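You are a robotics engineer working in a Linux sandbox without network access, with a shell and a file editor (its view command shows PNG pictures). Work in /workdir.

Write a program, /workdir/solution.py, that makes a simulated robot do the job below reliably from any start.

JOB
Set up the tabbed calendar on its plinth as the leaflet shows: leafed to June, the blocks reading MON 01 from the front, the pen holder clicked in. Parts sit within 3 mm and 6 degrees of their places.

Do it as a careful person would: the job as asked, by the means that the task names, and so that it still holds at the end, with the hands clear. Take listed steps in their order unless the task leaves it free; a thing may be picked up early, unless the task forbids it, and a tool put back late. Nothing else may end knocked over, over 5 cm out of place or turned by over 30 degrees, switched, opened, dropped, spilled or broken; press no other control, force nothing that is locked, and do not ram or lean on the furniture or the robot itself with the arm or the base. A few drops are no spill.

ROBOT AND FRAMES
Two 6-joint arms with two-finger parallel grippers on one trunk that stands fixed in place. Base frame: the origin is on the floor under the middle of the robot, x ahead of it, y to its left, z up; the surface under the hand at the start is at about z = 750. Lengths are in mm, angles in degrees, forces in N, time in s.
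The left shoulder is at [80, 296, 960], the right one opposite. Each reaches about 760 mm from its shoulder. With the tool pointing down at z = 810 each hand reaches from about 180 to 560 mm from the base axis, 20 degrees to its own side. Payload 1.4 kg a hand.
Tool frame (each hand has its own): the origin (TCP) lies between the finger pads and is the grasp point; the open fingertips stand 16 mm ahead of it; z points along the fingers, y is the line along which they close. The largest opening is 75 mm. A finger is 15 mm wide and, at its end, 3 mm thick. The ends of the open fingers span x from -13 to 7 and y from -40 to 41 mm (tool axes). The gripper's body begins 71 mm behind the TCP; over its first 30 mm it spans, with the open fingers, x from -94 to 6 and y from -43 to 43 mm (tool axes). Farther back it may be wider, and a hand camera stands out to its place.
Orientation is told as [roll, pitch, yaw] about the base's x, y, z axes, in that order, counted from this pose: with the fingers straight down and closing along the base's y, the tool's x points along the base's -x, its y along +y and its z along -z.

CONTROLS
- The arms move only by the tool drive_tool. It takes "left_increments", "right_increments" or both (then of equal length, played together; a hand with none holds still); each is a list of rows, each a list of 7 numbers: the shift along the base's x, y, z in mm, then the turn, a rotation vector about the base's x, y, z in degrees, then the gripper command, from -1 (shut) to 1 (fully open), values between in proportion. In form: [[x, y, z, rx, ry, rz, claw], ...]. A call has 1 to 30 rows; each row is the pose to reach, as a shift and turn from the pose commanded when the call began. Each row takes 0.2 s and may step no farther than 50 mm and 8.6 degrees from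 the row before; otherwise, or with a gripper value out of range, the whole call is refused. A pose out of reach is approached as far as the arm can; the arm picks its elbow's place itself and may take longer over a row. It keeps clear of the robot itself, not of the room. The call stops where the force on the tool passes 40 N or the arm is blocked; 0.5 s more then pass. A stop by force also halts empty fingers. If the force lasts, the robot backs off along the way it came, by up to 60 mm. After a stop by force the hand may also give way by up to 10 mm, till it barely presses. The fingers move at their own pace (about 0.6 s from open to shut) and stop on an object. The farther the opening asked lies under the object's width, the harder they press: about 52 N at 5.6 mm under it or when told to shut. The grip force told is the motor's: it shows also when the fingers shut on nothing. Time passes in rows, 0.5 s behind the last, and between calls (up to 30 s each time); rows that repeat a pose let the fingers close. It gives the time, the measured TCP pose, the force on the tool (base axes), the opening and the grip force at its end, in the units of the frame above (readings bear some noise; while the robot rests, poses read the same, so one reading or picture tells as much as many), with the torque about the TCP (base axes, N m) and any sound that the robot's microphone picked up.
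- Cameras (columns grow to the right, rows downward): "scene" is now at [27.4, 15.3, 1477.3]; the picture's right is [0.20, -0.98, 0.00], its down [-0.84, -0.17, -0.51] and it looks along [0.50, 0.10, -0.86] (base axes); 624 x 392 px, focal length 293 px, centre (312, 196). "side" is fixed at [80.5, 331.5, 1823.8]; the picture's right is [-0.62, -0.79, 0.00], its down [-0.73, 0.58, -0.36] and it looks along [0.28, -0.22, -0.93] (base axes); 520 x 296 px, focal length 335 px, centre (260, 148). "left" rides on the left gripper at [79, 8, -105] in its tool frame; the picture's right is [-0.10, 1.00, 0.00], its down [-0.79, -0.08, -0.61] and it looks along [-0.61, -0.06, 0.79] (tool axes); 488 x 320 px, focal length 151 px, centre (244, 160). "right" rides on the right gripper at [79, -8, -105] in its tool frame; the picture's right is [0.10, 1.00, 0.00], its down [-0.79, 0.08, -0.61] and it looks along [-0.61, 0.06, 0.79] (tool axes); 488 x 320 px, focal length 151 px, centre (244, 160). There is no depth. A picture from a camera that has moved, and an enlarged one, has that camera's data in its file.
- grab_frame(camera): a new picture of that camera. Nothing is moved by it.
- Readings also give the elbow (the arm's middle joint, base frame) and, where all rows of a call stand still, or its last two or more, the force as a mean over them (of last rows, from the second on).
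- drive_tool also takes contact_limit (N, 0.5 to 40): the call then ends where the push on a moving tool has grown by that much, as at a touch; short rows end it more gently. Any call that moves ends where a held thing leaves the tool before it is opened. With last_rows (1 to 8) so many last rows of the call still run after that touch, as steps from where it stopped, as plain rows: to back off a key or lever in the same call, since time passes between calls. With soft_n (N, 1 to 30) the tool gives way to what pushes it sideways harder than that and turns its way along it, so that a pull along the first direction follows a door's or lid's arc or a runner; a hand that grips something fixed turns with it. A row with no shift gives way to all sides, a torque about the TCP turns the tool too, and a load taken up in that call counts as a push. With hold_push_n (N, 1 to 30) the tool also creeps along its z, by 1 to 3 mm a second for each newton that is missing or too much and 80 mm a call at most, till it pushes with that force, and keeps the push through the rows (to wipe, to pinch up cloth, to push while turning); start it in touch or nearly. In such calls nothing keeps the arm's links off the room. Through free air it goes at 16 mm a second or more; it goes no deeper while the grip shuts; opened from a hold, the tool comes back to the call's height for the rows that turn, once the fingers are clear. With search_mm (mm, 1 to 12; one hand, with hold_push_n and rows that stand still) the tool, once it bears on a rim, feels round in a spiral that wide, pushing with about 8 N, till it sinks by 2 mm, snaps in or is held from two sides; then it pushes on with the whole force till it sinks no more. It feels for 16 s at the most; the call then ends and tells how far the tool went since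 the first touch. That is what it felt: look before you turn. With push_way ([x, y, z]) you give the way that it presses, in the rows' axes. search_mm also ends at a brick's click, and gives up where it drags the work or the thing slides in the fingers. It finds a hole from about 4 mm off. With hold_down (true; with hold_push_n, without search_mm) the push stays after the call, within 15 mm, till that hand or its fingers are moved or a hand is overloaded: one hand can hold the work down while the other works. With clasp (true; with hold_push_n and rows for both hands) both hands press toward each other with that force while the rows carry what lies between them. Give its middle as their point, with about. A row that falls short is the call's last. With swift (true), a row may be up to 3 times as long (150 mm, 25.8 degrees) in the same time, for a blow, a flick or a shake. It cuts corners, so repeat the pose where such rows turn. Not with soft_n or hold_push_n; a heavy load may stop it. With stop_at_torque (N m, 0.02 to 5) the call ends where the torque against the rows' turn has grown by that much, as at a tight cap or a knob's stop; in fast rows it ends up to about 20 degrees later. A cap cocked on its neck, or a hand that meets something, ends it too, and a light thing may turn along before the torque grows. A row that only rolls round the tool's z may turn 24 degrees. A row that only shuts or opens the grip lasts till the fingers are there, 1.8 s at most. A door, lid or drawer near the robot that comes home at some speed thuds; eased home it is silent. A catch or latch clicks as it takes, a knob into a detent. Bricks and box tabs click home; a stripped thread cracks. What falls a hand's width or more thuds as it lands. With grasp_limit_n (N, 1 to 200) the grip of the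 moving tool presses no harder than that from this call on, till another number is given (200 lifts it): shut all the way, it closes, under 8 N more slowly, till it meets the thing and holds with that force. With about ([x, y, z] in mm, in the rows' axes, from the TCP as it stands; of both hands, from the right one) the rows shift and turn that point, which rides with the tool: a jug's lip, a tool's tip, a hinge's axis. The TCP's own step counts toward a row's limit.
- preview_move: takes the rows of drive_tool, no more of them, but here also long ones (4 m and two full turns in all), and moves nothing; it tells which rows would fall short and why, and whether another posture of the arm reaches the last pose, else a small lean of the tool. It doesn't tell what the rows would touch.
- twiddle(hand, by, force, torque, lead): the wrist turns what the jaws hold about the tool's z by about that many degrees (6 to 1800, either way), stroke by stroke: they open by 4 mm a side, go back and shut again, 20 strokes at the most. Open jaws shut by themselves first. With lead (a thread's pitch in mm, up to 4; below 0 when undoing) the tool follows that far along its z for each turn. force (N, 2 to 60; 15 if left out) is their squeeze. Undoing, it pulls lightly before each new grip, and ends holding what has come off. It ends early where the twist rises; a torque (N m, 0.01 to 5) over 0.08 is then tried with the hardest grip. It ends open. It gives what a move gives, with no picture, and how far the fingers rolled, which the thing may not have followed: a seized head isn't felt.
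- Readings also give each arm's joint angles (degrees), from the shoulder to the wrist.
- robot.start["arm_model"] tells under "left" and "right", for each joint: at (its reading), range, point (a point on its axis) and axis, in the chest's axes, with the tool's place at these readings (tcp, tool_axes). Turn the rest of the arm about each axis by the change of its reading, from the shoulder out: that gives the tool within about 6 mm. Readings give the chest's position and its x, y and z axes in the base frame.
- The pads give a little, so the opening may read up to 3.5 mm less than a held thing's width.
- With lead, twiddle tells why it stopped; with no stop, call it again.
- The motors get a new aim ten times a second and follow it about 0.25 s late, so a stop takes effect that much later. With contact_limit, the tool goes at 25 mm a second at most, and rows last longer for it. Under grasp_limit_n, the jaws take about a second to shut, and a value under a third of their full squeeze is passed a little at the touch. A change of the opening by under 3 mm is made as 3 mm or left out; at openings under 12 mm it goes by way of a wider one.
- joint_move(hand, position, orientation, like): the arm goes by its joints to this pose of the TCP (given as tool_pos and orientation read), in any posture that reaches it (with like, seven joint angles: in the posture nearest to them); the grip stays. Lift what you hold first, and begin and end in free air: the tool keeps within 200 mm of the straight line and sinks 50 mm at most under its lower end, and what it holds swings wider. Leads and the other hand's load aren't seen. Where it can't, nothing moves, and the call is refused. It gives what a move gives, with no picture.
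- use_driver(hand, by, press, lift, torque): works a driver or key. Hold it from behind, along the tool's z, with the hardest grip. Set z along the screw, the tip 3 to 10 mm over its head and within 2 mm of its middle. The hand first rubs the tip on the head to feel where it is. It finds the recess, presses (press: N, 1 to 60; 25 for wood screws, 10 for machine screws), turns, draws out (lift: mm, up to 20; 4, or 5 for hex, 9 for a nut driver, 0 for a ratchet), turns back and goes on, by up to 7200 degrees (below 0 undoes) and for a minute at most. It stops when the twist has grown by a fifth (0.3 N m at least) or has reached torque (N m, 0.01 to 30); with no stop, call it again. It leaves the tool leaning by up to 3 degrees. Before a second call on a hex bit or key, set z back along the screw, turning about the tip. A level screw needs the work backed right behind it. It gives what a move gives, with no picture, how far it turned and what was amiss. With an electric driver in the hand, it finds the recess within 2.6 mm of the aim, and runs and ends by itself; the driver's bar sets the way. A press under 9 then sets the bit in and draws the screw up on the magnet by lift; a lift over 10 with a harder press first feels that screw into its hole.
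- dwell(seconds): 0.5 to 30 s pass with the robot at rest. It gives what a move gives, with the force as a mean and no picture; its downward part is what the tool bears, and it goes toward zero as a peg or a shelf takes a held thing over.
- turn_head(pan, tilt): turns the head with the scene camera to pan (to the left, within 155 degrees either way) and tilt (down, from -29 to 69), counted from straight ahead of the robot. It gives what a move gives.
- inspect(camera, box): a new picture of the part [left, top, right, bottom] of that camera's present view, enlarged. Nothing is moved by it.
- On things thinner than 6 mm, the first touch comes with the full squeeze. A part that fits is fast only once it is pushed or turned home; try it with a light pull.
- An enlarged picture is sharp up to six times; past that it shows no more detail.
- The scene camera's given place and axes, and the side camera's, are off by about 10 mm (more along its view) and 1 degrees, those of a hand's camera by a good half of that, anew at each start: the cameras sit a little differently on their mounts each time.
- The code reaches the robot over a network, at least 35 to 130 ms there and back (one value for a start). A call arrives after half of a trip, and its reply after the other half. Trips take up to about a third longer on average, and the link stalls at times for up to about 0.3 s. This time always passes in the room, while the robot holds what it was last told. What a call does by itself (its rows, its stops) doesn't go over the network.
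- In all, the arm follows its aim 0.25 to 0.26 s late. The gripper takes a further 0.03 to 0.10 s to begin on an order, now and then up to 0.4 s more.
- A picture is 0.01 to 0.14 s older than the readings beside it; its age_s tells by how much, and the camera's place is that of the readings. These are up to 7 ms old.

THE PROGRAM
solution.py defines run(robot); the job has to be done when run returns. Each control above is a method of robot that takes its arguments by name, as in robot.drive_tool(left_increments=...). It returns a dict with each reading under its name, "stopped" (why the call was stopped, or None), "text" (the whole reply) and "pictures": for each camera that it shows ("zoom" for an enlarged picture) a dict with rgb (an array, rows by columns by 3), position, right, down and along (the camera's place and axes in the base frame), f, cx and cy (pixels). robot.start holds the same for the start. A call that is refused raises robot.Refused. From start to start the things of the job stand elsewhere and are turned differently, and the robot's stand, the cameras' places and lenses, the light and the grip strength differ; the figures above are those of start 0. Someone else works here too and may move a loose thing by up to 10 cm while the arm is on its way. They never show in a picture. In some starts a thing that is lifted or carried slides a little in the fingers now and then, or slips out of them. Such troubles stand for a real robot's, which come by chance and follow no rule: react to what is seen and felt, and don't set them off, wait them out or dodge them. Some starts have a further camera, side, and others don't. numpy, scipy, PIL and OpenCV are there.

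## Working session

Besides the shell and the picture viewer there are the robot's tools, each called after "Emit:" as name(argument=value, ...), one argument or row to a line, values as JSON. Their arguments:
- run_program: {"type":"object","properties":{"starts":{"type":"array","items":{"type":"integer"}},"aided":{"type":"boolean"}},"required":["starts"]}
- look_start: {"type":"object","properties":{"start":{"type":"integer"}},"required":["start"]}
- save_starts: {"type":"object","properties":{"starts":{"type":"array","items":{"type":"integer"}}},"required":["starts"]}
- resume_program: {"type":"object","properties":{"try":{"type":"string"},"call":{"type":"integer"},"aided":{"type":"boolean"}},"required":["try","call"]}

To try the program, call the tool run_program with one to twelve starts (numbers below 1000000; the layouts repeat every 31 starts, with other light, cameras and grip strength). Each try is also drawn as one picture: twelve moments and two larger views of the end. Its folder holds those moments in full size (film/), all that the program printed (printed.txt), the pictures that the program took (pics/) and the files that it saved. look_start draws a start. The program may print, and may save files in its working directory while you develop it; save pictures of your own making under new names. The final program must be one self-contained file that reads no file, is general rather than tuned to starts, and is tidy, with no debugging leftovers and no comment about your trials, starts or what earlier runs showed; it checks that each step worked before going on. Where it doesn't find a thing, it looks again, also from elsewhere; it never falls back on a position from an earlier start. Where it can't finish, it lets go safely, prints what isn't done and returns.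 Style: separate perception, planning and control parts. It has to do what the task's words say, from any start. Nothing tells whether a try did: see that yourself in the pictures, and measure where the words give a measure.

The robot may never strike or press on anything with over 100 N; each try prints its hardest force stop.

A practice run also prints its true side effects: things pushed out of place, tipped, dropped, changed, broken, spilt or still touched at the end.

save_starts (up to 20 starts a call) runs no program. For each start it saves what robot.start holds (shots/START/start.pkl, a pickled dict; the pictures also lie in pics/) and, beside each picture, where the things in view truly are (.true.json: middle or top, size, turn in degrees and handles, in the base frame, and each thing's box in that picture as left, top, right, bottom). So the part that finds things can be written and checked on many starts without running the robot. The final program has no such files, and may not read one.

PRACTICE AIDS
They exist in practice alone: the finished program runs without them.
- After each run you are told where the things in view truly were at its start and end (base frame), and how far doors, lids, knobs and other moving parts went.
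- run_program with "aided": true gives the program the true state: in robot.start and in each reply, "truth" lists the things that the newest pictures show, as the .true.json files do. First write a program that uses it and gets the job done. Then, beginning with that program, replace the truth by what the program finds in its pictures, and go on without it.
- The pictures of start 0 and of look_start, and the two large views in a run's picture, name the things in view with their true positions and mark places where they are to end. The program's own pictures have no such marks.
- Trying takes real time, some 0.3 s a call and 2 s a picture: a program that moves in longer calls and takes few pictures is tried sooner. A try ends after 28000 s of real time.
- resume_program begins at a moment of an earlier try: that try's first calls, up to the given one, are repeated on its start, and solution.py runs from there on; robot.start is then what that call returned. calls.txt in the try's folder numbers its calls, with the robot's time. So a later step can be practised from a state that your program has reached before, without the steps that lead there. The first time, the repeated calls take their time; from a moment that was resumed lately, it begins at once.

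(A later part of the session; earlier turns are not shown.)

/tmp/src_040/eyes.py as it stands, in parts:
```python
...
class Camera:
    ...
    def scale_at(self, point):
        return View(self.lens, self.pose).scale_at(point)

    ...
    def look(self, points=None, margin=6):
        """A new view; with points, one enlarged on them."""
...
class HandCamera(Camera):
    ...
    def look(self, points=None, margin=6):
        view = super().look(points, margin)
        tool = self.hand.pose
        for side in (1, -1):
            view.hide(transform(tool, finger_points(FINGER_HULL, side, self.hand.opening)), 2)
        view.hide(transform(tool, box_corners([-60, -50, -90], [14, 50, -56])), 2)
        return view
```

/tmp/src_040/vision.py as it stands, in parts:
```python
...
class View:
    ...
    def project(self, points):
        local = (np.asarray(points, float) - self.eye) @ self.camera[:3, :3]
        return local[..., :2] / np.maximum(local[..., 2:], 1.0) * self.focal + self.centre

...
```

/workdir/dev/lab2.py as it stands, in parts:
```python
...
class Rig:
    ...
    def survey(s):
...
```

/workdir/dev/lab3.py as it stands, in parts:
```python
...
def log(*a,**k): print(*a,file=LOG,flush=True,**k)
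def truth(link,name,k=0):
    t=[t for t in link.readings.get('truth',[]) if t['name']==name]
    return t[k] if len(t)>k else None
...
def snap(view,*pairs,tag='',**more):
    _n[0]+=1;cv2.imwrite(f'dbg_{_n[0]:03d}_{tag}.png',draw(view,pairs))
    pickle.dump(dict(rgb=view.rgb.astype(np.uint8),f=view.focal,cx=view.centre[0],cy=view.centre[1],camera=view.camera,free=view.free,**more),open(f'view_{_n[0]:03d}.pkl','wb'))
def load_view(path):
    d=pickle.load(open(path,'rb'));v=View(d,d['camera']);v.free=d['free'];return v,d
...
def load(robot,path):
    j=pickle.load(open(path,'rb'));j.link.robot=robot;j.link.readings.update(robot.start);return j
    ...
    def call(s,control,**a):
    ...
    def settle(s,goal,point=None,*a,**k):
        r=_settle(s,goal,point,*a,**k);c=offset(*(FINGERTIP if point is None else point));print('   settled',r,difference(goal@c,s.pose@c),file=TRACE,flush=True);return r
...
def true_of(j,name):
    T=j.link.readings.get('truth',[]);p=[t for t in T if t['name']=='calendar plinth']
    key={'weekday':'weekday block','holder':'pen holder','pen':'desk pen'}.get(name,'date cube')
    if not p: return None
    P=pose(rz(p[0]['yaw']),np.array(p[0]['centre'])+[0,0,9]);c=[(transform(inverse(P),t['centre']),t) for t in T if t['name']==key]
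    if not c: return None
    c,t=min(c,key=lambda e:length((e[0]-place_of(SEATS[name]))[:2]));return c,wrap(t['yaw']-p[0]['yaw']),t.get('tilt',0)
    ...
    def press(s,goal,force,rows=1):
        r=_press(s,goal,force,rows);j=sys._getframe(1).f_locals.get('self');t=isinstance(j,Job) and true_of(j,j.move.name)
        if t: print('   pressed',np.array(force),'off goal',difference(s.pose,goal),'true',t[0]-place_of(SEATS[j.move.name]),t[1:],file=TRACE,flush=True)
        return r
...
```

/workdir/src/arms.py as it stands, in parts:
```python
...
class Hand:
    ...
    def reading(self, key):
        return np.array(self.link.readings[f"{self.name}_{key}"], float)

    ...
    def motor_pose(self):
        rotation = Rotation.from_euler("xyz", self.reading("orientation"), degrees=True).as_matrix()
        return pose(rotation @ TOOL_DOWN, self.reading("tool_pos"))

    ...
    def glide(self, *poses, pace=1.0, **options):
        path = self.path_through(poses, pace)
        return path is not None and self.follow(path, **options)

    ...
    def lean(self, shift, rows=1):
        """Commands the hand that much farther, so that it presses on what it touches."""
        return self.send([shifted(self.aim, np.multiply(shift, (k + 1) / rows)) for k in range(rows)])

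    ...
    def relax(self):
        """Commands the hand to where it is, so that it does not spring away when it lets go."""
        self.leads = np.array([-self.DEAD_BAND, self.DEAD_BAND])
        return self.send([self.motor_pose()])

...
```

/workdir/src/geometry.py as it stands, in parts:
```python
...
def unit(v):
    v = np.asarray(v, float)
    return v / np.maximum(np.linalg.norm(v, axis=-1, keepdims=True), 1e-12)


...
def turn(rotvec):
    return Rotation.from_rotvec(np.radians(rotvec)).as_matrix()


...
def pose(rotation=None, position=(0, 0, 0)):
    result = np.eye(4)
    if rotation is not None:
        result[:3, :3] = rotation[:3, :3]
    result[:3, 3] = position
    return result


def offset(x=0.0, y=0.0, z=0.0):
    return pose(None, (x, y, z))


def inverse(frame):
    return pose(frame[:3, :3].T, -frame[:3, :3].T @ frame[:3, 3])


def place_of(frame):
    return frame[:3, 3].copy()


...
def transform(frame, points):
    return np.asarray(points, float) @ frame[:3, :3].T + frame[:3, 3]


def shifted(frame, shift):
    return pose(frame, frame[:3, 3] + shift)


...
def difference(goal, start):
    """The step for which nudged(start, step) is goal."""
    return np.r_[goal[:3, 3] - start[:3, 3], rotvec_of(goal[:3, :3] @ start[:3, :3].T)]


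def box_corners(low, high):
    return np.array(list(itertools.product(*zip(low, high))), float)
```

```bash
cd /workdir && cat sm tr dev/crop.py; grep -n "holder" runs/041_start13/log.txt | head -40; ./tr 041_start13 282 330
```

```text
#!/bin/bash
# sm RUN : short summary of the checks and attempts
for r in "$@"; do d=$(ls -d /workdir/runs/$r*); for x in $d; do echo "== $(basename $x)"; grep -E '^##|HALT' $x/log.txt | awk '/^## (is_ready|get_ready|plinth_faces_front True|calendar_stands False|turn_leaf|seat_.* None|shows_june False)/{next} /is_seated.*False \[ *-?[0-9][0-9][0-9]/{next} {print}' | sed -E 's/ +/ /g; s/^## //; s/\[ /[/g' | awk '{ if ($1 ~ /is_seated/ && !last) {sub(/ t [0-9.]+ .*/,"")} print }' | cut -c1-170; grep '^## ' $x/log.txt | grep -E 'cale\[' | tail -1 | sed -E 's/.* t [0-9.]+ /END /; s/ +/ /g; s/\[ /[/g'; done; done
#!/bin/bash
# tr RUN from to
awk -v a=$2 -v b=$3 '{ if ($1 ~ /^[0-9]+$/) { if ($1>b) exit; p=($1>=a) } if (p) print }' /workdir/runs/$1/trace.txt | sed -E 's#/send2##; s/ +/ /g; s/\[ /[/g' | cut -c1-170
"""python3 dev/crop.py RUN n n n : enlarged crops round the drawn fits -> /tmp/a.png"""
import cv2,numpy as np,sys,glob
ims=[]
for n in sys.argv[2:]:
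    im=cv2.imread(glob.glob(f'/workdir/runs/{sys.argv[1]}/dbg_{int(n):03d}_*')[0]).astype(int);g=(im[...,1]-im[...,0]>110)&(im[...,1]-im[...,2]>110);ys,xs=np.nonzero(g)
    c=im[max(ys.min()-25,0):ys.max()+45,max(xs.min()-30,0):xs.max()+30] if len(ys) else im
    c=(255*(c/255.)**0.65).astype(np.uint8);k=min(520/c.shape[1],420/c.shape[0]);c=cv2.resize(c,None,fx=k,fy=k,interpolation=cv2.INTER_CUBIC)[:420,:520]
    ims.append(np.pad(c,((0,420-c.shape[0]),(0,520-c.shape[1]),(0,0))))
cols=min(len(ims),3 if len(ims)!=4 else 2);ims+=[ims[0]*0]*(-len(ims)%cols)
cv2.imwrite('/tmp/a.png',np.vstack([np.hstack(ims[k:k+cols]) for k in range(0,len(ims),cols)]))
8: [7] sight_rod_holder 0.72 42 [ 0.7 -0.7  0.3 -0.2 -0.9 -0. ] sp [0.5 0.4 0.6]
123: [92] sight_rod_holder 0.73 42 [ 0.6 -0.8  0.2 -0.3 -0.9 -0. ] sp [0.5 0.3 0.6]
124:## is_seated_holder False [101.5 126.4  16.2   0.9  -0.3   0.1] call 282 t 351.6 cube[-0.3 -0.6 -0.3] 0/0 cale[-1.4  0.7 -0.8] -1/76 bloc[-0.4 -0.6 -0.3] 0/0 cube[ 0.7 -0.6 -0.3] 0/0
126: [94] sight_rod_holder 0.69 33 [ 0.4  1.1 -0.1 -0.  -0.5 -0. ] sp [0.1 0.2 0.4]
129: [97] sight_plinth_past_holder 0.98 46 [-3.7 -2.5 -1.   0.2  0.2  0.1] sp [0.2 0.2 1. ]
130: [98] sight_plinth_past_holder 0.95 35 [-0.2  0.8 -0.2  0.2  0.1  0.1] sp [0.2 0.2 0.4]
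131:## hover holder right true-believed [-0.6 -1.7 -1. ] tilt 1 0 toolz [ 0.  0. -1.] grip [-2.3  0.  -1.5  0.1 -0.2  0. ] call 304
132:## seat_holder None  call 321 t 395.4 
135: [101] sight_rod_holder 0.79 37 [ 0.1 -0.5  7.4  9.   0.3  0. ] sp [0.4 0.3 0.9]
136:## is_seated_holder False [ 0.5  0.1  7.4 -0.5  9.   0. ] call 325 t 398.4 cube[-0.3 -0.6 -0.3] 0/0 cale[-1.4  0.7 -0.8] -1/76 bloc[-0.4 -0.6 -0.3] 0/0 cube[ 0.7 -0.6 -0.3] 0/0 hold[4.9 1.4 4. ] -128/11
138:## TROUBLE seat_holder the pen holder is not where it was call 328 t 406.7 [0.0, 42.1]
141: [107] sight_rod_holder 0.79 37 [ 0.1 -0.5  7.5  8.9  0.2  0. ] sp [0.4 0.3 0.9]
142:## is_seated_holder False [ 0.5  0.1  7.5 -0.4  8.9  0. ] call 337 t 413.1 cube[-0.3 -0.6 -0.3] 0/0 cale[-1.4  0.7 -0.8] -1/76 bloc[-0.4 -0.6 -0.3] 0/0 cube[ 0.7 -0.6 -0.3] 0/0 hold[4.9 1.4 4. ] -128/11
144:## TROUBLE seat_holder the pen holder is not where it was call 340 t 420.8 [0.0, 42.1]
147: [113] sight_rod_holder 0.77 36 [ 0.1 -0.5  7.4  9.   0.3  0. ] sp [0.4 0.3 0.9]
148:## is_seated_holder False [ 0.5  0.1  7.4 -0.4  9.   0. ] call 349 t 427.2 cube[-0.3 -0.6 -0.3] 0/0 cale[-1.4  0.7 -0.8] -1/76 bloc[-0.4 -0.6 -0.3] 0/0 cube[ 0.7 -0.6 -0.3] 0/0 hold[4.9 1.4 4. ] -128/11
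150: [115] sight_rod_holder 0.33 16 [ 0.1 -0.3 -3.3  0.3  0.4 -0. ] sp [0.2 0.4 0.9]
151:## TROUBLE seat_holder the pen holder is not where it was call 353 t 434.9 [0.0, 42.1]
154: [120] sight_rod_holder 0.77 36 [ 0.1 -0.5  7.5  8.9  0.3  0. ] sp [0.4 0.3 0.9]
155:## is_seated_holder False [ 0.5  0.1  7.5 -0.4  8.9  0. ] call 362 t 441.6 cube[-0.3 -0.6 -0.3] 0/0 cale[-1.4  0.7 -0.8] -1/76 bloc[-0.4 -0.6 -0.3] 0/0 cube[ 0.7 -0.6 -0.3] 0/0 hold[4.9 1.4 4. ] -128/11
157:## TROUBLE seat_holder the pen holder is not where it was call 365 t 449.2 [0.0, 42.1]
160: [126] sight_rod_holder 0.77 36 [ 0.1 -0.5  7.5  9.   0.2  0. ] sp [0.4 0.3 0.9]
161:## is_seated_holder False [ 0.5  0.2  7.5 -0.3  9.   0. ] call 374 t 456.0 cube[-0.3 -0.6 -0.3] 0/0 cale[-1.4  0.7 -0.8] -1/76 bloc[-0.4 -0.6 -0.3] 0/0 cube[ 0.7 -0.6 -0.3] 0/0 hold[4.9 1.4 4. ] -128/11
163:## TROUBLE seat_holder the pen holder is not where it was call 377 t 463.7 [0.0, 42.1]
166: [132] sight_rod_holder 0.79 37 [ 0.1 -0.6  7.4  8.9  0.3  0. ] sp [0.4 0.3 0.9]
167:## is_seated_holder False [ 0.6  0.1  7.4 -0.5  8.9  0. ] call 386 t 470.1 cube[-0.3 -0.6 -0.3] 0/0 cale[-1.4  0.7 -0.8] -1/76 bloc[-0.4 -0.6 -0.3] 0/0 cube[ 0.7 -0.6 -0.3] 0/0 hold[4.9 1.4 4. ] -128/11
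169:## TROUBLE seat_holder the pen holder is not where it was call 389 t 477.6 [0.0, 42.1]
172: [138] sight_rod_holder 0.74 35 [ 0.1 -0.6  7.3  8.9  0.4  0. ] sp [0.4 0.3 0.9]
173:## is_seated_holder False [ 0.6  0.1  7.3 -0.5  8.9  0. ] call 398 t 484.1 cube[-0.3 -0.6 -0.3] 0/0 cale[-1.4  0.7 -0.8] -1/76 bloc[-0.4 -0.6 -0.3] 0/0 cube[ 0.7 -0.6 -0.3] 0/0 hold[4.9 1.4 4. ] -128/11
283 356.2 r 1 grasp/open_to [253.9, -498.7, 1009.7] [-2.0, -1.9, -0.6] w 42.1 0.1 F [-0.9, 1.3, -1.0] 
284 359.2 r 12 grasp/go [487.6, -324.8, 868.5] [-2.9, -3.2, 43.9] w 42.1 0.1 F [0.5, 0.4, 1.7] 
287 360.2 r 1 close_in/glide [484.5, -322.1, 848.1] [-3.9, -2.0, 44.0] w 42.1 0.1 F [2.8, -0.1, 1.3] 
288 361.0 r 1 settle/settle [485.4, -322.5, 847.0] [-4.0, -2.1, 44.0] w 42.1 0.0 F [-2.7, 0.1, 0.5] 
 settled True [0.4 0.6 -0.3 0.1 -0.1 0.2]
289 362.4 r 2 close_in/glide [485.8, -322.2, 818.2] [-3.9, -2.3, 44.2] w 42.1 0.0 F [4.5, -0.1, 0.4] 
290 363.1 r 1 settle/settle [485.5, -323.3, 821.9] [-4.0, -2.4, 44.1] w 42.1 0.2 F [3.6, 0.3, -2.3] 
 settled True [0.4 1.3 0.1 -0.1 0.1 0.1]
291 364.1 r 1 grasp/open_to [484.8, -323.1, 822.0] [-3.9, -2.2, 44.2] w 17.7 51.5 F [1.5, -0.3, -0.1] 
292 365.5 r 4 lift/glide [482.1, -323.7, 867.7] [-3.6, -2.0, 44.1] w 17.7 52.0 F [2.1, 0.4, -2.4] 
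294 369.9 r 18 bring/go [376.2, -243.8, 900.7] [2.0, -3.0, -37.6] w 17.7 52.4 F [5.1, 0.4, -0.8] 
295 372.3 r 9 bring/go [364.3, -213.7, 849.9] [3.0, -0.9, -75.8] w 17.7 52.0 F [-0.3, -1.2, 1.6] 
296 373.0 r 1 settle/settle [365.5, -215.4, 852.2] [3.5, -1.0, -76.2] w 17.7 51.9 F [1.6, 0.3, -1.6] 
 settled True [-0.5 1.4 -0.1 0.3 0.4 0.2]
299 374.6 r 3 bring/glide [360.0, -216.6, 820.4] [3.2, -0.7, -75.6] w 17.7 51.6 F [0.1, 0.9, 2.3] 
300 375.4 r 1 settle/settle [361.7, -217.2, 823.1] [3.7, -0.8, -76.1] w 17.7 52.0 F [2.7, 0.2, -1.0] 
301 376.1 r 1 settle/settle [361.0, -216.5, 822.0] [3.5, -0.7, -76.0] w 17.7 52.1 F [-2.3, -0.8, 0.2] 
 settled True [0.7 -0.4 -0.4 0.2 0.5 0.1]
303 377.0 r 1 bring/glide [362.3, -215.2, 816.6] [3.1, -0.1, -75.8] w 17.7 52.0 F [-3.6, -0.2, 0.0] 
304 377.8 r 1 settle/settle [362.1, -215.9, 817.0] [3.0, -0.2, -75.5] w 17.7 52.6 F [-1.2, -0.6, -1.6] 
 settled True [-0.1 -0.5 -0. -0. -0. -0.2]
305 379.4 r 5 plug_in/glide [361.5, -215.6, 814.1] [2.8, -0.2, -75.5] w 17.7 52.2 F [-2.3, -0.3, 8.0] 
306 380.1 r 1 press/press [361.3, -217.4, 813.2] [2.7, -0.1, -75.7] w 17.7 51.9 F [-3.2, -0.6, 14.9] 
 pressed [-0. -0. -6.] off goal [-0.7 -1. 8.4 0. 0.4 0. ] true [-1.1 -1.6 38. ] (-121.0, 1)
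307 380.9 r 1 press/press [361.0, -215.9, 812.6] [2.6, -0.1, -75.5] w 17.7 51.7 F [0.0, -1.6, 19.5] 
 pressed [-0. -0. -10.] off goal [-0.9 0.5 7.8 0. 0.5 0.2] true [-1.1 -1.6 38. ] (-121.0, 1)
308 381.7 r 1 press/press [360.8, -217.6, 812.2] [2.5, -0.2, -75.7] w 17.7 51.8 F [-3.3, -0.3, 20.9] 
 pressed [-0. -0. -14.] off goal [-1.2 -1.2 7.4 -0.1 0.5 0. ] true [-1.1 -1.6 38. ] (-121.0, 1)
309 382.5 r 1 press/press [359.9, -215.7, 811.5] [2.4, -0.1, -75.4] w 17.7 52.2 F [-0.4, -0.8, 24.2] 
 pressed [-0. -0. -18.] off goal [-2. 0.7 6.7 -0. 0.7 0.3] true [-1.1 -1.6 38. ] (-121.0, 2)
310 383.2 r 1 press/press [358.7, -220.1, 808.7] [2.0, -0.6, -75.5] w 17.5 51.5 F [1.1, 0.1, 26.3] 
 pressed [-0. -0. -22.] off goal [-3.3 -3.6 4. -0.6 0.9 0.3] true [0.9 -1.6 38. ] (-126.0, 5)
311 384.0 r 1 press/press [357.0, -219.3, 805.7] [1.5, -0.7, -75.6] w 17.5 52.5 F [1.5, -1.6, 28.8] 
 pressed [-0. -0. -26.] off goal [-5. -2.8 1.2 -0.8 1.4 0.2] true [0.9 -1.6 38. ] (-126.0, 6)
312 384.8 r 1 press/press [356.0, -219.1, 804.8] [1.3, -0.8, -75.2] w 17.5 51.7 F [-0.6, -1.3, 30.7] 
 pressed [-0. -0. -30.] off goal [-6. -2.7 0.3 -1. 1.6 0.6] true [0.9 -1.6 38. ] (-126.0, 6)
313 385.6 r 1 press/press [358.8, -227.7, 795.5] [1.3, -3.0, -75.9] w 17.5 51.5 F [1.1, 0.7, 31.8] 
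 pressed [-0. -0. -34.] off goal [-3.5 -11.2 -9. -3.1 1.1 -0. ] true [7.9 2.4 32. ] (-127.0, 17)
314 386.8 r 2 press_home/relax [365.0, -224.8, 803.3] [3.0, -2.8, -75.8] w 17.2 52.2 F [1.8, -0.3, 6.2] 
315 388.1 r 1 press_home/open_to [365.2, -225.9, 803.3] [3.0, -2.8, -75.9] w 17.9 6.5 F [1.3, 0.6, 6.0] 
316 389.6 r 2 press/press [364.4, -224.6, 799.5] [3.2, -2.9, -75.7] w 17.9 4.8 F [-0.8, -1.2, 14.2] 
 pressed [-0. -0. -5.] off goal [-0.6 0.2 8.2 -0.1 -0.2 0.1] true [6.9 1.4 32. ] (-127.0, 16)
317 390.7 r 2 press/press [363.9, -225.2, 798.0] [3.1, -2.7, -75.4] w 18.2 5.1 F [-2.0, -0.2, 21.5] 
 pressed [-0. -0. -12.] off goal [-1.1 -0.4 6.7 0.1 -0.1 0.4] true [5.9 1.4 32. ] (-127.0, 13)
318 391.7 r 2 press/press [360.4, -224.6, 793.7] [2.3, -2.6, -75.5] w 18.2 5.1 F [-0.9, -1.7, 27.2] 
 pressed [-0. -0. -20.] off goal [-4.6 0.3 2.6 0. 0.7 0.3] true [5.9 1.4 32. ] (-128.0, 13)
319 392.7 r 2 leave/relax [364.2, -223.1, 799.6] [3.2, -2.2, -75.5] w 18.2 5.9 F [-1.5, -1.4, 6.5] 
320 394.1 r 1 leave/open_to [364.7, -223.3, 800.4] [3.3, -2.1, -75.6] w 38.2 0.1 F [-0.5, 0.1, 1.2] 
321 395.4 r 4 leave/glide [362.8, -224.0, 844.7] [3.3, -2.1, -75.6] w 38.2 0.1 F [-0.2, -0.1, -3.0] 
322 398.4 r 11 park/go [254.9, -494.9, 1012.1] [-2.2, -2.3, 0.0] w 38.2 0.1 F [-1.6, 2.7, -3.0] 
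326 403.3 r 1 grasp/open_to [254.9, -495.0, 1012.6] [-2.3, -2.4, 0.0] w 42.1 0.1 F [0.7, 1.1, -1.4] 
327 406.7 r 14 grasp/go [367.7, -225.0, 859.6] [2.5, 8.9, -90.6] w 42.1 0.0 F [1.9, -1.4, 1.4] 
```

```bash
cd /workdir && grep -n "holder\|plinth_past\|measure_grip" runs/041_start0/log.txt | tail -24; ./tr 041_start0 337 385
```

```text
114: [86] measure_grip 1.0 14 [ 1.3 -0.4 -1.6 -0.   0.9 -0. ] sp [0.3 0.2 0.4]
115: [87] sight_plinth_past_white 0.61 119 [ 0.5  0.5  0.1 -0.1 -0.5  0.1] sp [0.2 0.1 0.2]
116: [88] sight_plinth_past_white 0.52 76 [-0.2 -1.3  0.9  0.1  0.2 -0.1] sp [0.3 0.2 0.2]
126: [94] measure_grip 0.88 14 [-3.7  0.4  3.3 -0.  -2.8  0.1] sp [0.3 0.2 0.4]
127: [95] measure_grip 0.8 12 [ 2.6 -0.3 -5.1  0.1 -1.9  0. ] sp [0.4 0.1 0.9]
128: [96] sight_plinth_past_red 1.0 27 [ 0.6 -0.1  0.7 -0.1  0.2  0.2] sp [0.3 2.7 1.1]
129: [97] sight_plinth_past_red 0.96 23 [-0.2 -0.   0.  -0.  -0.  -0.2] sp [0.2 0.9 0.5]
137: [102] sight_rod_holder 0.75 36 [ 0.7 -0.3  0.2 -0.4 -0.8  0. ] sp [0.5 0.2 0.6]
138:## is_seated_holder False [101.  126.2  16.2   0.8  -0.5  -0.2] call 337 t 439.9 cube[ 1.7 -0.6 -0.3] 0/0 cale[-0.4  0.7 -0.8] -1/76 bloc[-0.4 -0.6 -0.3] 0/0 cube[ 0.7 -0.6 -0.3] 0/0
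140: [104] sight_rod_holder 0.71 36 [ 0.1  1.6 -0.   1.  -0.3 -0. ] sp [0.2 0.2 0.4]
141: [105] measure_grip 0.72 17 [-0.5  0.8  0.3  0.   2.6 -0. ] sp [0.2 0.2 0.5]
142: [106] measure_grip 0.79 19 [ 1.4 -0.7 -1.4  0.3  0.1 -0.1] sp [0.2 0.1 0.4]
143: [107] sight_plinth_past_holder 0.64 59 [-2.9  2.8 -1.4  0.6 -0.1  0.4] sp [0.2 0.2 0.8]
144: [108] sight_plinth_past_holder 0.64 54 [ 0.7 -0.6  0.2 -0.2 -0.1 -0.1] sp [0.2 0.2 0.4]
145:## hover holder right true-believed [ 3.5 -0.4  1.8] tilt 4 0 toolz [-0.3 -0.  -1. ] grip [-0.8 -0.4 -1.1  0.4 -2.7 -0. ] call 363
146:## seat_holder None  call 375 t 483.3 
149: [111] sight_rod_holder 0.78 42 [ 0.1 -0.3  2.7  0.3 -1.5 -0. ] sp [0.5 0.1 0.9]
150:## is_seated_holder True [ 0.3  0.1  2.7  1.5  0.3 -0. ] call 379 t 487.4 cube[ 1.7 -0.6 -0.3] 0/0 cale[-0.4  0.7 -0.8] -1/76 bloc[-0.4 -0.6 -0.3] 0/0 cube[ 0.7 -0.6 -0.3] 0/0 hold[0.9 0.4 0. ] 34/0
157: [117] measure_grip 0.93 25 [ 0.2  0.1 -0.7 -0.2 -1.2  0. ] sp [1.6 0.2 1.9]
158: [118] measure_grip 0.85 23 [-1.1  0.1  2.4 -0.1  0.3  0. ] sp [1.6 0.3 2.2]
159: [119] sight_plinth_past_pen 0.9 152 [ 1.2 -0.3 -2.5 -0.1 -0.3  0.2] sp [0.1 0.1 0.3]
160: [120] sight_plinth_past_pen 0.9 153 [ 0.4  0.1 -0.   0.1 -0.1 -0. ] sp [0.1 0.1 0.2]
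184: [136] sight_rod_holder 0.68 36 [ 0.1 -0.3  2.9 -0.  -1.7  0. ] sp [0.5 0.1 0.9]
185:## is_seated_holder True [ 0.3  0.1  2.9  1.7 -0.   0. ] call 426 t 525.9 cube[ 1.7 -0.6 -0.3] 0/0 cale[-0.4  0.7 -0.8] -1/76 bloc[-0.4 -0.6 -0.3] 0/0 cube[ 0.7 -0.6 -0.3] 0/0 pen[0.9 0.4 0. ] -1/1 hold[0.9 0.4 0. ] 34/0
338 444.9 r 1 grasp/open_to [233.3, -481.1, 1013.2] [-1.1, 0.1, 1.2] w 42.1 0.1 F [1.2, -1.5, 1.5] 
339 449.6 r 18 grasp/go [529.1, -132.5, 923.8] [-2.8, -14.8, 61.1] w 42.1 0.1 F [4.3, 0.8, 1.6] 
340 450.6 r 2 grasp/go [540.7, -118.0, 871.5] [-2.6, -14.8, 61.7] w 42.1 0.1 F [-4.2, -2.1, -0.1] 
343 451.9 r 1 close_in/glide [538.7, -112.9, 844.9] [-3.5, -13.5, 62.1] w 42.1 0.0 F [-2.1, -0.2, 0.6] 
344 452.7 r 1 settle/settle [539.4, -115.4, 845.5] [-3.5, -13.5, 62.0] w 42.1 0.1 F [-5.5, -1.7, -1.9] 
 settled True [0.7 0.2 0.8 0.1 -0.2 -0. ]
345 453.7 r 2 close_in/glide [540.4, -114.3, 825.3] [-3.9, -14.1, 62.1] w 42.1 0.1 F [-0.1, -0.2, 1.4] 
346 454.5 r 1 settle/settle [539.2, -116.0, 818.7] [-3.7, -13.3, 62.0] w 42.1 0.1 F [-1.6, 0.1, 0.2] 
347 455.3 r 1 settle/settle [539.2, -114.6, 819.7] [-3.7, -13.5, 62.1] w 42.1 0.1 F [4.3, 1.6, -0.7] 
 settled True [1.1 -0.5 1.9 0.2 -0. -0.1]
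348 456.5 r 1 grasp/open_to [540.0, -114.8, 821.1] [-3.9, -13.7, 62.1] w 17.5 51.7 F [1.2, 1.1, 0.6] 
349 457.9 r 4 lift/glide [538.5, -116.2, 864.5] [-3.7, -13.5, 62.0] w 17.5 52.5 F [-1.8, -0.1, -2.0] 
351 461.2 r 12 bring/go [417.7, -22.8, 854.0] [-1.6, -16.9, 91.7] w 17.5 51.8 F [1.2, 0.5, 1.1] 
 settled True [1.5 1.4 -0.5 0.2 -0.1 0.1]
354 463.2 r 4 bring/glide [416.6, -18.8, 819.4] [-1.3, -17.5, 91.8] w 17.3 51.8 F [-0.4, -1.4, 1.4] 
355 464.1 r 1 settle/settle [417.0, -18.2, 819.8] [-1.4, -18.0, 92.4] w 17.3 52.7 F [4.3, 2.8, -1.9] 
 settled True [0. 0.6 0.9 -0.2 -0. -0.3]
357 465.4 r 1 bring/glide [420.6, -16.1, 819.4] [-2.3, -18.2, 92.2] w 17.3 52.2 F [-0.9, -0.5, 0.9] 
358 466.2 r 1 settle/settle [417.3, -19.2, 816.8] [-1.3, -17.6, 91.7] w 17.3 52.4 F [-0.7, -1.0, 1.0] 
359 467.0 r 1 settle/settle [418.2, -17.1, 817.2] [-1.7, -17.8, 92.0] w 17.3 51.6 F [1.6, 0.0, -0.1] 
360 467.8 r 1 settle/settle [416.7, -18.5, 816.9] [-1.3, -17.5, 91.8] w 17.3 52.3 F [0.2, -0.7, 0.0] 
361 468.6 r 1 settle/settle [418.6, -17.8, 817.0] [-1.7, -17.8, 91.9] w 17.3 52.0 F [0.4, 1.1, 0.8] 
362 469.4 r 1 settle/settle [417.9, -18.7, 817.1] [-1.4, -17.8, 91.7] w 17.3 52.1 F [1.2, 0.2, 0.2] 
363 470.2 r 1 settle/settle [417.3, -18.2, 816.7] [-1.4, -17.8, 91.9] w 17.3 51.5 F [-2.3, -2.3, -0.8] 
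 settled True [0.2 0.3 0.8 -0.2 -0.1 0.1]
364 471.9 r 5 plug_in/glide [417.2, -17.5, 811.3] [-1.7, -18.0, 92.1] w 17.3 51.7 F [-0.2, 0.4, 4.6] 
365 472.7 r 1 press/press [416.5, -17.2, 807.0] [-1.4, -17.8, 92.1] w 17.3 52.6 F [-1.7, -1.1, 9.3] 
 pressed [-0. -0. -6.] off goal [-1.1 0.4 1.5 0.2 0.1 0.1] true [2.9 0.4 33. ] (33.0, 4)
366 473.5 r 1 press/press [416.5, -18.2, 806.6] [-1.2, -17.9, 91.9] w 17.3 51.5 F [0.5, 0.4, 11.6] 
 pressed [-0. -0. -10.] off goal [-1. -0.5 1.1 0.3 0.3 -0. ] true [2.9 0.4 32. ] (33.0, 4)
367 474.3 r 1 press/press [415.2, -17.4, 802.1] [-1.1, -17.7, 91.8] w 17.3 51.9 F [0.1, -0.9, 15.0] snap
 pressed [-0. -0. -14.] off goal [-2.4 0.2 -3.4 0.1 0.4 -0.1] true [2.9 0.4 29. ] (33.0, 4)
368 475.4 r 2 press_home/relax [417.2, -16.8, 804.6] [-1.5, -18.1, 91.8] w 17.3 51.8 F [1.9, 0.9, 1.0] 
369 476.2 r 1 press_home/open_to [417.2, -16.6, 804.5] [-1.5, -18.0, 91.8] w 18.0 6.2 F [0.2, -0.8, 0.6] 
370 477.7 r 2 press/press [417.2, -17.5, 796.9] [-1.8, -18.3, 91.6] w 18.2 3.7 F [-0.8, -0.5, 7.7] 
 pressed [-0. -0. -5.] off goal [-0.1 -0.7 4.3 0.2 -0.3 -0.3] true [1.9 0.4 29. ] (34.0, 3)
371 478.8 r 2 press/press [416.0, -17.0, 795.7] [-1.6, -18.1, 91.8] w 18.2 4.1 F [-0.5, -0.4, 13.7] 
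 pressed [-0. -0. -12.] off goal [-1.3 -0.3 3.1 0. -0.1 -0. ] true [1.9 0.4 29. ] (34.0, 3)
372 479.8 r 2 press/press [416.0, -18.9, 794.2] [-1.2, -18.0, 91.6] w 18.2 4.9 F [-2.0, -0.6, 21.5] 
 pressed [-0. -0. -20.] off goal [-1.3 -2.2 1.6 -0.1 0.3 -0.1] true [1.9 0.4 28. ] (34.0, 2)
373 480.9 r 2 leave/relax [418.5, -17.6, 797.4] [-1.7, -18.4, 91.6] w 18.4 5.3 F [4.5, 2.8, 2.6] 
374 481.9 r 1 leave/open_to [416.2, -18.9, 795.2] [-1.4, -18.2, 91.6] w 38.3 0.2 F [0.0, 1.2, 0.9] 
375 483.3 r 4 leave/glide [415.8, -19.4, 837.6] [-1.4, -18.2, 91.6] w 38.3 0.0 F [-0.8, -0.2, -2.3] 
376 487.4 r 17 park/go [234.2, -480.0, 1013.0] [-1.3, 0.3, 0.8] w 38.3 0.0 F [3.0, -1.4, 1.0] 
383 492.6 r 1 grasp/open_to [233.0, -480.8, 1013.2] [-1.3, 0.4, 0.5] w 32.2 0.0 F [1.9, -1.6, 1.6] 
384 496.0 r 14 grasp/go [537.0, -172.1, 929.6] [-1.1, -18.0, 17.7] w 32.2 0.0 F [-3.3, -1.1, -0.8] 
```

```bash
cd /workdir && cat > solution.py <<'EOF'
import sys; sys.path.insert(0,'/workdir/dev')
from lab3 import *
def run(robot):
    j=load(robot,'/workdir/runs/041_start13/hover_304.pkl')
    move=j.move;hand=move.arm.hand;base=j.base_seen
    foot=place_of(inverse(j.grip))
    for off in ([0,0],[2.5,0],[0,2.5],[-2.5,0],[0,-2.5],[4,0],[0,4]):
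        goal=base@offset(*off)@move.end@j.grip
        hand.glide(shifted(goal,14*Z),pace=0.25);hand.settle(shifted(goal,14*Z),foot,tries=3)
        log('start',off,difference(hand.pose,goal),true_of(j,'holder')[0]-place_of(SEATS['holder']),true_of(j,'holder')[1:])
        t0=j.link.readings['clock']
        r=j.link.call('drive_tool',right_increments=[[0,0,0,0,0,0,hand.claw]]*3,hold_push_n=8,search_mm=5,push_way=[0,0,-1])
        log({k:v for k,v in r.items() if k not in robot.start and k not in('pictures','truth','text')},r['stopped'],round(r['clock']-t0,1))
        log('  after',difference(hand.pose,goal),true_of(j,'holder')[0]-place_of(SEATS['holder']),true_of(j,'holder')[1:],r['right_force'],'aim-motor',difference(hand.aim,hand.motor_pose()))
        p=hand.motor_pose();hand.aim=p;hand.lean(20*Z,3);log('  lifted by',difference(hand.motor_pose(),p))
        if 'snap' in j.link.sounds: break
EOF
```

```text
(no output)
```

Emit:
resume_program(
  try="041_start13",
  call=304,
  aided=true,
)

```text
start 13: the program ran to its end; ended at 476 s after 22 calls; force stops 0; side effects: set holder is still touched; picture: runs/042_start13/film.png
truly, at the start (base frame, mm): calendar plinth middle [416.0, -88.0, 764.0], turned -90.0 degrees; date cube middle [418.0, -419.0, 770.0], turned 125.0 degrees; tabbed calendar middle [383.0, 250.0, 794.0], turned -90.0 degrees; weekday block middle [350.0, -368.0, 770.0], turned -169.0 degrees; date cube middle [479.0, -478.0, 770.0], turned 166.0 degrees; desk pen middle [487.0, -380.0, 827.0], turned -90.0 degrees; pen holder middle [488.0, -322.0, 807.0], turned -90.0 degrees; desk pad middle [388.0, -50.0, 752.0], turned -90.0 degrees; back board middle [372.0, 250.0, 792.0], turned to -0.0 degrees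 (shut 0.0, open 28.0); tabbed january leaf middle [392.0, 248.0, 798.0], turned to -0.0 degrees (shut 0.0, open 329.0); tabbed march leaf middle [393.0, 248.0, 798.0], turned to -0.0 degrees (shut 0.0, open 329.0); tabbed may leaf middle [393.0, 248.0, 797.0], turned to -0.0 degrees (shut 0.0, open 329.0); tabbed july leaf middle [393.0, 248.0, 797.0], turned to -0.0 degrees (shut 0.0, open 329.0); tabbed september leaf middle [394.0, 248.0, 796.0], turned to -0.0 degrees (shut 0.0, open 329.0); tabbed november leaf middle [394.0, 248.0, 796.0], turned to -0.0 degrees (shut 0.0, open 329.0); tabbed february leaf middle [392.0, 252.0, 798.0], turned to -0.0 degrees (shut 0.0, open 329.0)
truly, at the end (base frame, mm): calendar plinth middle [416.0, -86.0, 768.0], turned -90.0 degrees; date cube middle [353.0, -63.0, 785.0], turned -90.0 degrees; tabbed calendar middle [428.0, -65.0, 858.0], turned -91.0 degrees; weekday block middle [354.0, -6.0, 784.0], turned -90.0 degrees; date cube middle [353.0, -105.0, 786.0], turned -90.0 degrees; desk pen middle [487.0, -380.0, 827.0], turned -90.0 degrees; pen holder middle [361.0, -220.0, 800.0], turned 145.0 degrees; tabbed july leaf middle [428.0, -67.0, 868.0], turned to -0.0 degrees (shut 0.0, open 329.0); tabbed september leaf middle [428.0, -67.0, 869.0], turned to -0.0 degrees (shut 0.0, open 329.0); tabbed november leaf middle [429.0, -67.0, 869.0], turned to -0.0 degrees (shut 0.0, open 329.0); tabbed june leaf middle [427.0, -63.0, 868.0], turned to -0.0 degrees (shut 0.0, open 329.0); tabbed august leaf middle [428.0, -63.0, 868.0], turned to -0.0 degrees (shut 0.0, open 329.0); tabbed october leaf middle [429.0, -63.0, 869.0], turned to -0.0 degrees (shut 0.0, open 329.0); tabbed december leaf middle [429.0, -63.0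, 869.0], turned to -0.0 degrees (shut 0.0, open 329.0); desk pad middle [388.0, -50.0, 752.0], turned -90.0 degrees; drilled block middle [488.0, -350.0, 772.0], turned -90.0 degrees
truly, parts that move: back board turns from 0 (shut) to 28 (open) degrees: -0 at the start, -0 to 28 on the way, 28 at the end; tabbed january leaf turns from 0 (shut) to 329 (open) degrees: -0 at the start, -0 to 329.9 on the way, 329.2 at the end; tabbed march leaf turns from 0 (shut) to 329 (open) degrees: -0 at the start, -0 to 329.8 on the way, 329.2 at the end; tabbed may leaf turns from 0 (shut) to 329 (open) degrees: -0 at the start, -0 to 329.2 on the way, 329.2 at the end; tabbed july leaf turns from 0 (shut) to 329 (open) degrees: -0 at the start, -0 to -0 on the way, -0 at the end; tabbed september leaf turns from 0 (shut) to 329 (open) degrees: -0 at the start, -0 to -0 on the way, -0 at the end; tabbed november leaf turns from 0 (shut) to 329 (open) degrees: -0 at the start, -0 to -0 on the way, -0 at the end; tabbed february leaf turns from 0 (shut) to 329 (open) degrees: -0 at the start, -0 to 329.9 on the way, 329.2 at the end
```

```bash
cd /workdir && cat runs/042_start13/log.txt; cat runs/042_start13/trace.txt | cut -c1-260
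```

```text
start [0, 0] [ 0.3 -0.1 13.6 -0.   0.1 -0.2] [-1.1 -1.6 41. ] (-121.0, 1)
{'left_mean force': [0.65, -0.22, -1.22], 'right_mean force': [-1.58, -1.37, 9.22], 'the right tool went since the first touch': [1.2, -1.0, 0.1]} None 18.1
  after [ 9.6 -1.4  9.3  2.9 -0.3 -0.2] [-1.1  8.4 38. ] (-123.0, 3) [0.9, 1.2, 10.6] aim-motor [-4.1  0.8 11.3 -2.6 -0.7 -0.6]
  lifted by [ 0.  -5.3  1.3 -1.5 -0.1 -0.3]
start [2.5, 0] [-5.1 -3.4 10.9 -0.8  1.  -0.1] [ 6.9 -6.6 38. ] (-123.0, 1)
{'left_mean force': [0.66, -0.17, -1.14], 'right_mean force': [-1.8, -1.54, 9.46], 'the right tool went since the first touch': [1.5, -1.0, 0.1]} None 17.8
  after [ 1.7 -6.5  9.   1.6  1.3  0.2] [ 6.9 -0.6 38. ] (-124.0, 1) [1.0, 1.1, 11.1] aim-motor [-3.7 15.3 19.6  0.6 -0.6  0.1]
  lifted by [ 0.9 -4.7  2.2 -1.5 -0.5 -0. ]
start [0, 2.5] [-0.6  0.1 14.3 -0.4 -0.6  0.1] [ 0.9  1.4 42. ] (-124.0, 2)
{'left_mean force': [0.73, -0.18, -1.19], 'right_mean force': [-1.57, -1.84, 9.36], 'the right tool went since the first touch': [1.2, -1.2, 0.1]} None 18.0
  after [ 4.3 -3.   9.1  1.7 -0.5  0.5] [ 0.9  5.4 38. ] (-124.0, 1) [0.0, 0.3, 10.0] aim-motor [-8.1 13.8 21.4  0.2  0.6  0. ]
  lifted by [-1.1 -4.   2.2 -1.4  0.1 -0.2]
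start [-2.5, 0] [ 0.2 -0.3 13.8  0.2 -0.2  0.3] [-2.1 -0.6 41. ] (-124.0, 2)
{'left_mean force': [0.69, -0.2, -1.15], 'right_mean force': [-1.5, -1.96, 9.37], 'the right tool went since the first touch': [1.2, -0.6, 0.1]} None 17.8
  after [ 5.1 -2.5  9.   2.5  0.4  1.1] [-2.1  3.4 38. ] (-123.0, 1) [1.3, -0.3, 10.7] aim-motor [-6.6 11.1 18.7 -0.1  0.2  0.1]
  lifted by [-1.7 -3.5  1.4 -1.2  0.4 -0.1]
start [0, -2.5] [ 0.5  0.3 13.7 -0.   0.2  0.2] [ 0.9 -2.6 41. ] (-125.0, 2)
{'left_mean force': [0.75, -0.1, -1.23], 'right_mean force': [-0.85, -1.61, 8.62], 'the right tool went since the first touch': [-0.3, -0.4, -6.1], 'heard': 'snap', 'stopped in row 3 (right hand)': 'it sank and bears again, or is held from two sides; the commanded pose is now the measured one'} stopped in row 3 (right hand): it sank and bears again, or is held from two sides; the commanded pose is now the measured one 10.7
  after [ 3.  -0.4  1.4  1.1 -1.   0.3] [-0.1 -0.6 29. ] (-125.0, 2) [0.1, -0.4, 0.4] aim-motor [-5.8  9.3 27.7  0.6  1.4  0.1]
  lifted by [-2.   0.8  8.3 -0.   0.4  0. ]
1 378.6 r 1 glide/send2 [362.2, -216.5, 818.5] [2.9, -0.2, -75.9] w 17.7 51.4 F [0.1, 0.7, -2.9]  
   settled True [-0.2  0.2  0.4  0.  -0.1  0.2]
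2 396.7 r 3  [371.5, -218.1, 814.3] [4.0, 2.4, -75.8] w 17.5 51.4 F [0.9, 1.2, 10.6]   the right tool went since the first touch:[1.2, -1.0, 0.1]
3 397.9 r 3 lean/send2 [371.5, -223.4, 815.6] [3.7, 0.9, -76.1] w 17.5 51.9 F [2.0, 0.7, -1.2]  
4 398.7 r 1 glide/send2 [370.1, -223.4, 815.4] [5.0, -1.1, -76.5] w 17.5 52.1 F [4.3, -0.4, 4.2]  
5 399.4 r 1 settle/glide/send2 [368.6, -222.1, 815.5] [4.7, -1.2, -76.1] w 17.5 52.1 F [-1.0, -1.5, 0.5]  
6 400.2 r 1 settle/glide/send2 [355.9, -222.1, 815.4] [1.8, -0.9, -75.7] w 17.5 51.6 F [1.8, -0.4, -1.0]  
7 401.0 r 1 settle/glide/send2 [357.0, -222.5, 815.6] [1.9, -0.8, -75.9] w 17.5 51.6 F [-3.5, -1.0, -1.7]  
   settled False [ 5.8  4.   3.   0.8 -1.   0.1]
8 418.8 r 3  [363.7, -226.0, 813.5] [2.1, 1.5, -75.5] w 17.5 52.3 F [1.0, 1.1, 11.1]   the right tool went since the first touch:[1.5, -1.0, 0.1]
9 419.9 r 3 lean/send2 [364.6, -230.7, 815.7] [2.2, -0.1, -75.5] w 17.5 51.7 F [1.0, 1.1, -2.6]  
10 420.9 r 2 glide/send2 [362.0, -216.6, 814.7] [2.5, -0.6, -75.7] w 17.5 52.3 F [2.3, -0.4, 0.3]  
11 421.7 r 1 settle/settle/send2 [363.4, -216.7, 817.7] [3.2, -0.7, -75.7] w 17.5 52.1 F [3.3, -0.5, -0.9]  
12 422.4 r 1 settle/settle/send2 [363.8, -216.2, 819.4] [3.5, -0.7, -75.7] w 17.5 52.2 F [2.1, 0.7, -1.1]  
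   settled True [ 0.2  0.2 -0.3  0.4  0.6 -0.1]
13 440.4 r 3  [368.8, -219.7, 814.1] [3.9, 1.2, -75.2] w 17.5 51.8 F [0.0, 0.3, 10.0]   the right tool went since the first touch:[1.2, -1.2, 0.1]
14 441.6 r 3 lean/send2 [367.7, -223.7, 816.3] [3.5, -0.1, -75.4] w 17.5 52.1 F [1.5, -0.1, -1.5]  
15 442.6 r 2 glide/send2 [356.6, -214.2, 816.5] [2.1, -0.1, -75.6] w 17.5 52.1 F [2.6, -0.8, -0.4]  
16 443.3 r 1 settle/glide/send2 [361.2, -213.9, 819.3] [2.9, 0.0, -75.9] w 17.5 52.1 F [1.4, 0.4, -1.3]  
17 444.1 r 1 settle/settle/send2 [362.1, -214.1, 818.9] [3.3, -0.1, -75.4] w 17.5 52.0 F [0.9, 1.1, 0.2]  
   settled True [-0.4  0.2  0.2 -0.2  0.2 -0.3]
18 461.9 r 3  [367.0, -216.6, 813.8] [3.2, 2.2, -74.5] w 17.5 51.8 F [1.3, -0.3, 10.7]   the right tool went since the first touch:[1.2, -0.6, 0.1]
19 463.1 r 3 lean/send2 [365.3, -220.1, 815.2] [2.5, 1.1, -74.6] w 17.5 51.9 F [1.3, 1.0, -1.8]  
20 463.9 r 1 glide/send2 [359.9, -216.0, 818.6] [2.8, -0.2, -75.5] w 17.5 52.1 F [3.4, -0.2, -1.1]  
   settled True [-0.3 -0.3  0.3  0.  -0.2 -0.2]
21 474.6 r 3  [362.4, -216.9, 806.6] [4.3, 0.6, -75.4] w 17.5 52.4 F [0.1, -0.4, 0.4] stopped in row 3 (right hand): it sank and bears again, or is held from two sides; the commanded pose is now the measured one snap the right tool went since the first touch:[
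22 475.8 r 3 lean/send2 [360.4, -216.1, 814.9] [3.9, 0.7, -75.4] w 17.5 52.0 F [0.8, 0.6, -6.9]  
```

```bash
cd /workdir && ls runs/040_start0 | head -20; ls runs/040_start0/film | tail -4; python3 - <<'EOF'
import sys,pickle,glob
sys.path.insert(0,'dev');sys.path.insert(0,'src')
from lab3 import *
ims=[]
for run,n in (('041_start13',97),('041_start13',98),('041_start0',107),('041_start0',108),('041_start0',87),('041_start0',96)):
    v,d=load_view(f'runs/{run}/view_{n:03d}.pkl')
    p=v.project(transform(d['frame'],HOLE));s=v.scale_at(transform(d['frame'],HOLE));r=int(28*s)
    print(run,n,v.size,v.focal,p,s)
    M=np.float32([[200/r,0,200-p[0]*200/r],[0,200/r,200-p[1]*200/r]])
    ims.append(cv2.warpAffine((255*(v.rgb/255)**.7).astype(np.uint8)[:,:,::-1],M,(400,400),flags=cv2.INTER_CUBIC))
cv2.imwrite('/tmp/a.png',np.vstack([np.hstack(ims[:3]),np.hstack(ims[3:])]))
EOF
```

```text
calls.txt
dbg_001_find_pad.png
dbg_002_find_pad.png
dbg_003_sight_large_plinth.png
dbg_004_sight_large_calendar.png
dbg_005_sight_large_rack.png
dbg_006_sight_large_rack.png
dbg_007_sight_rod_holder.png
dbg_008_sight_large_rack.png
dbg_009_sight_rod_pen.png
dbg_010_sight_block_weekday.png
dbg_011_sight_block_white.png
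dbg_012_sight_block_red.png
dbg_013_measure_mount.png
dbg_014_calibrate.png
dbg_015_calibrate.png
dbg_016_calibrate.png
dbg_017_calibrate.png
dbg_018_calibrate.png
dbg_019_measure_mount.png
08_759s.png
09_832s.png
10_946s.png
11_1020s.png
041_start13 97 [488 320] 254.3 [ 73.  204.5] 1.3120643471364524
041_start13 98 [488 320] 257.0 [ 75.8 225.7] 1.5036106704073837
041_start0 107 [488 320] 327.9 [353.2 115.7] 1.723909824610529
041_start0 108 [488 320] 344.3 [371.9 125.5] 2.0793531529950866
041_start0 87 [488 320] 207.0 [ 98.3 133. ] 1.2007596588170917
041_start0 96 [488 320] 175.4 [215.5 199.9] 0.6538836993635527
```

View /tmp/a.png

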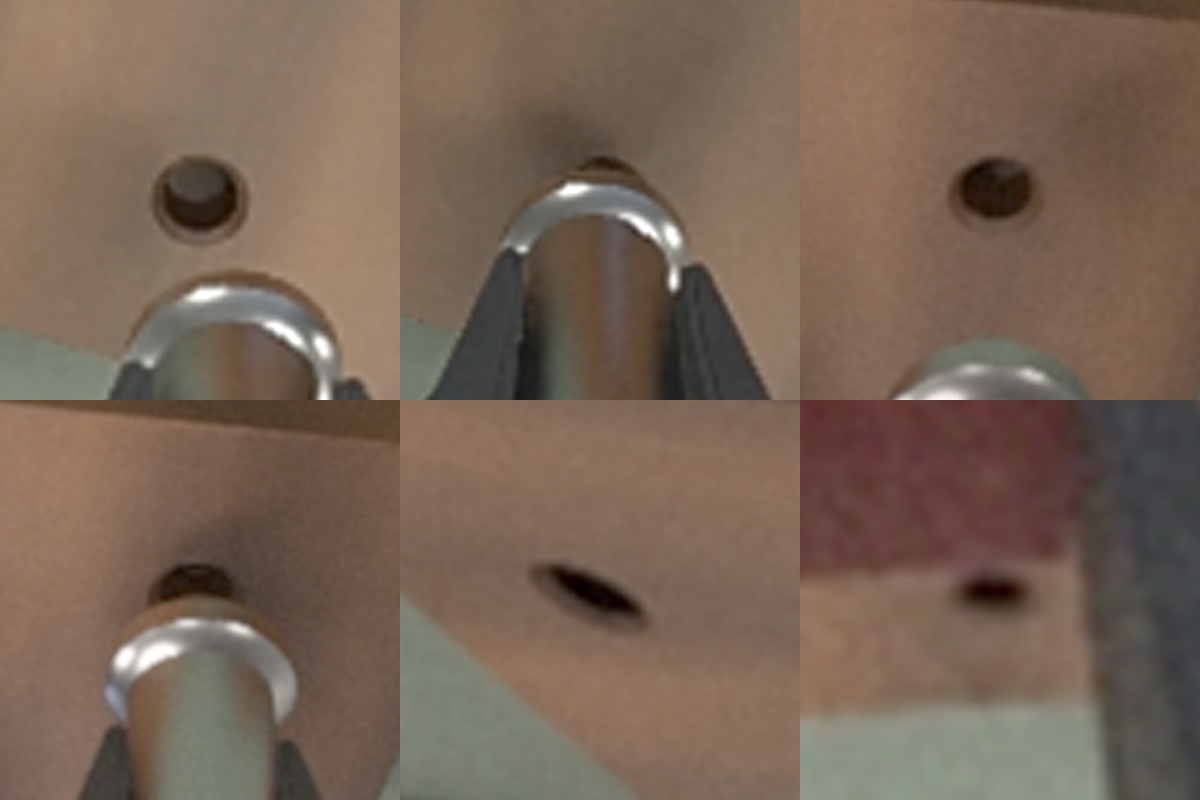

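```bash
cd /workdir && cat > solution.py <<'EOF'
import sys; sys.path.insert(0,'/workdir/dev')
from lab3 import *
def peg_dips(end,way,tilt=15):
    corner=5*way;tilted=turn(tilt*np.cross(Z,way));home=place_of(end)+corner+5.5*Z
    return [pose(r@end[:3,:3],home+ahead*way+up*Z-r@corner) for r,ahead,up in((tilted,-5,11),(tilted,-5,1),(tilted,3,0),(np.eye(3),2,0))]
def run(robot):
    j=load(robot,'/workdir/runs/041_start13/hover_304.pkl')
    move=j.move;hand=move.arm.hand;base=j.base_seen
    foot=place_of(inverse(j.grip))
    T=lambda:(true_of(j,'holder')[0]-place_of(SEATS['holder']),true_of(j,'holder')[2])
    way0=unit((move.end@j.grip)[:3,1]*[1,1,0]);side=np.cross(Z,way0);log('way',way0)
    for k,(a,b) in enumerate(([0,0],[2.5,0],[0,2.5],[-2.5,0],[0,-2.5],[2,2],[-2,-2],[2,-2],[-2,2],[0,4],[0,-4],[12,0])):
        w=way0*(1 if k%2 else -1);B=base@offset(*(np.array([1,1,0])+a*way0+b*side));way=B[:3,:3]@w
        over,dipped,drawn,flat=(B@f@j.grip for f in peg_dips(move.end,w))
        H=lambda:round(float(transform(inverse(base)@hand.pose@inverse(j.grip),[0,0,0])[2]),1)
        hand.glide(shifted(hand.pose,8*Z),over,pace=0.25);hand.settle(over,foot,tries=3)
        log('start',(a,b),k%2,difference(hand.pose,over),T(),H())
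        hand.press(dipped,-1.5*Z,rows=4);log('   dipped',T(),H(),hand.reading('force'))
        hand.press(drawn,3*way-1.5*Z,rows=5);log('   drawn',T(),H(),hand.reading('force'))
        hand.press(flat,1.5*way-3*Z,rows=4);log('   flat',T(),H(),hand.reading('force'),j.link.sounds)
        if 'snap' in j.link.sounds: break
        hand.relax();hand.glide(shifted(hand.pose,10*Z),pace=0.25,learn=False)
        log('   up',T(),H(),hand.reading('force'),truth(j.link,'calendar plinth')['centre'])
    snap(move.arm.camera.look());snap(j.survey.head.look(transform(base,HOLE+box_corners([-40,-40,0],[40,40,60]))))
EOF
```

```text
(no output)
```

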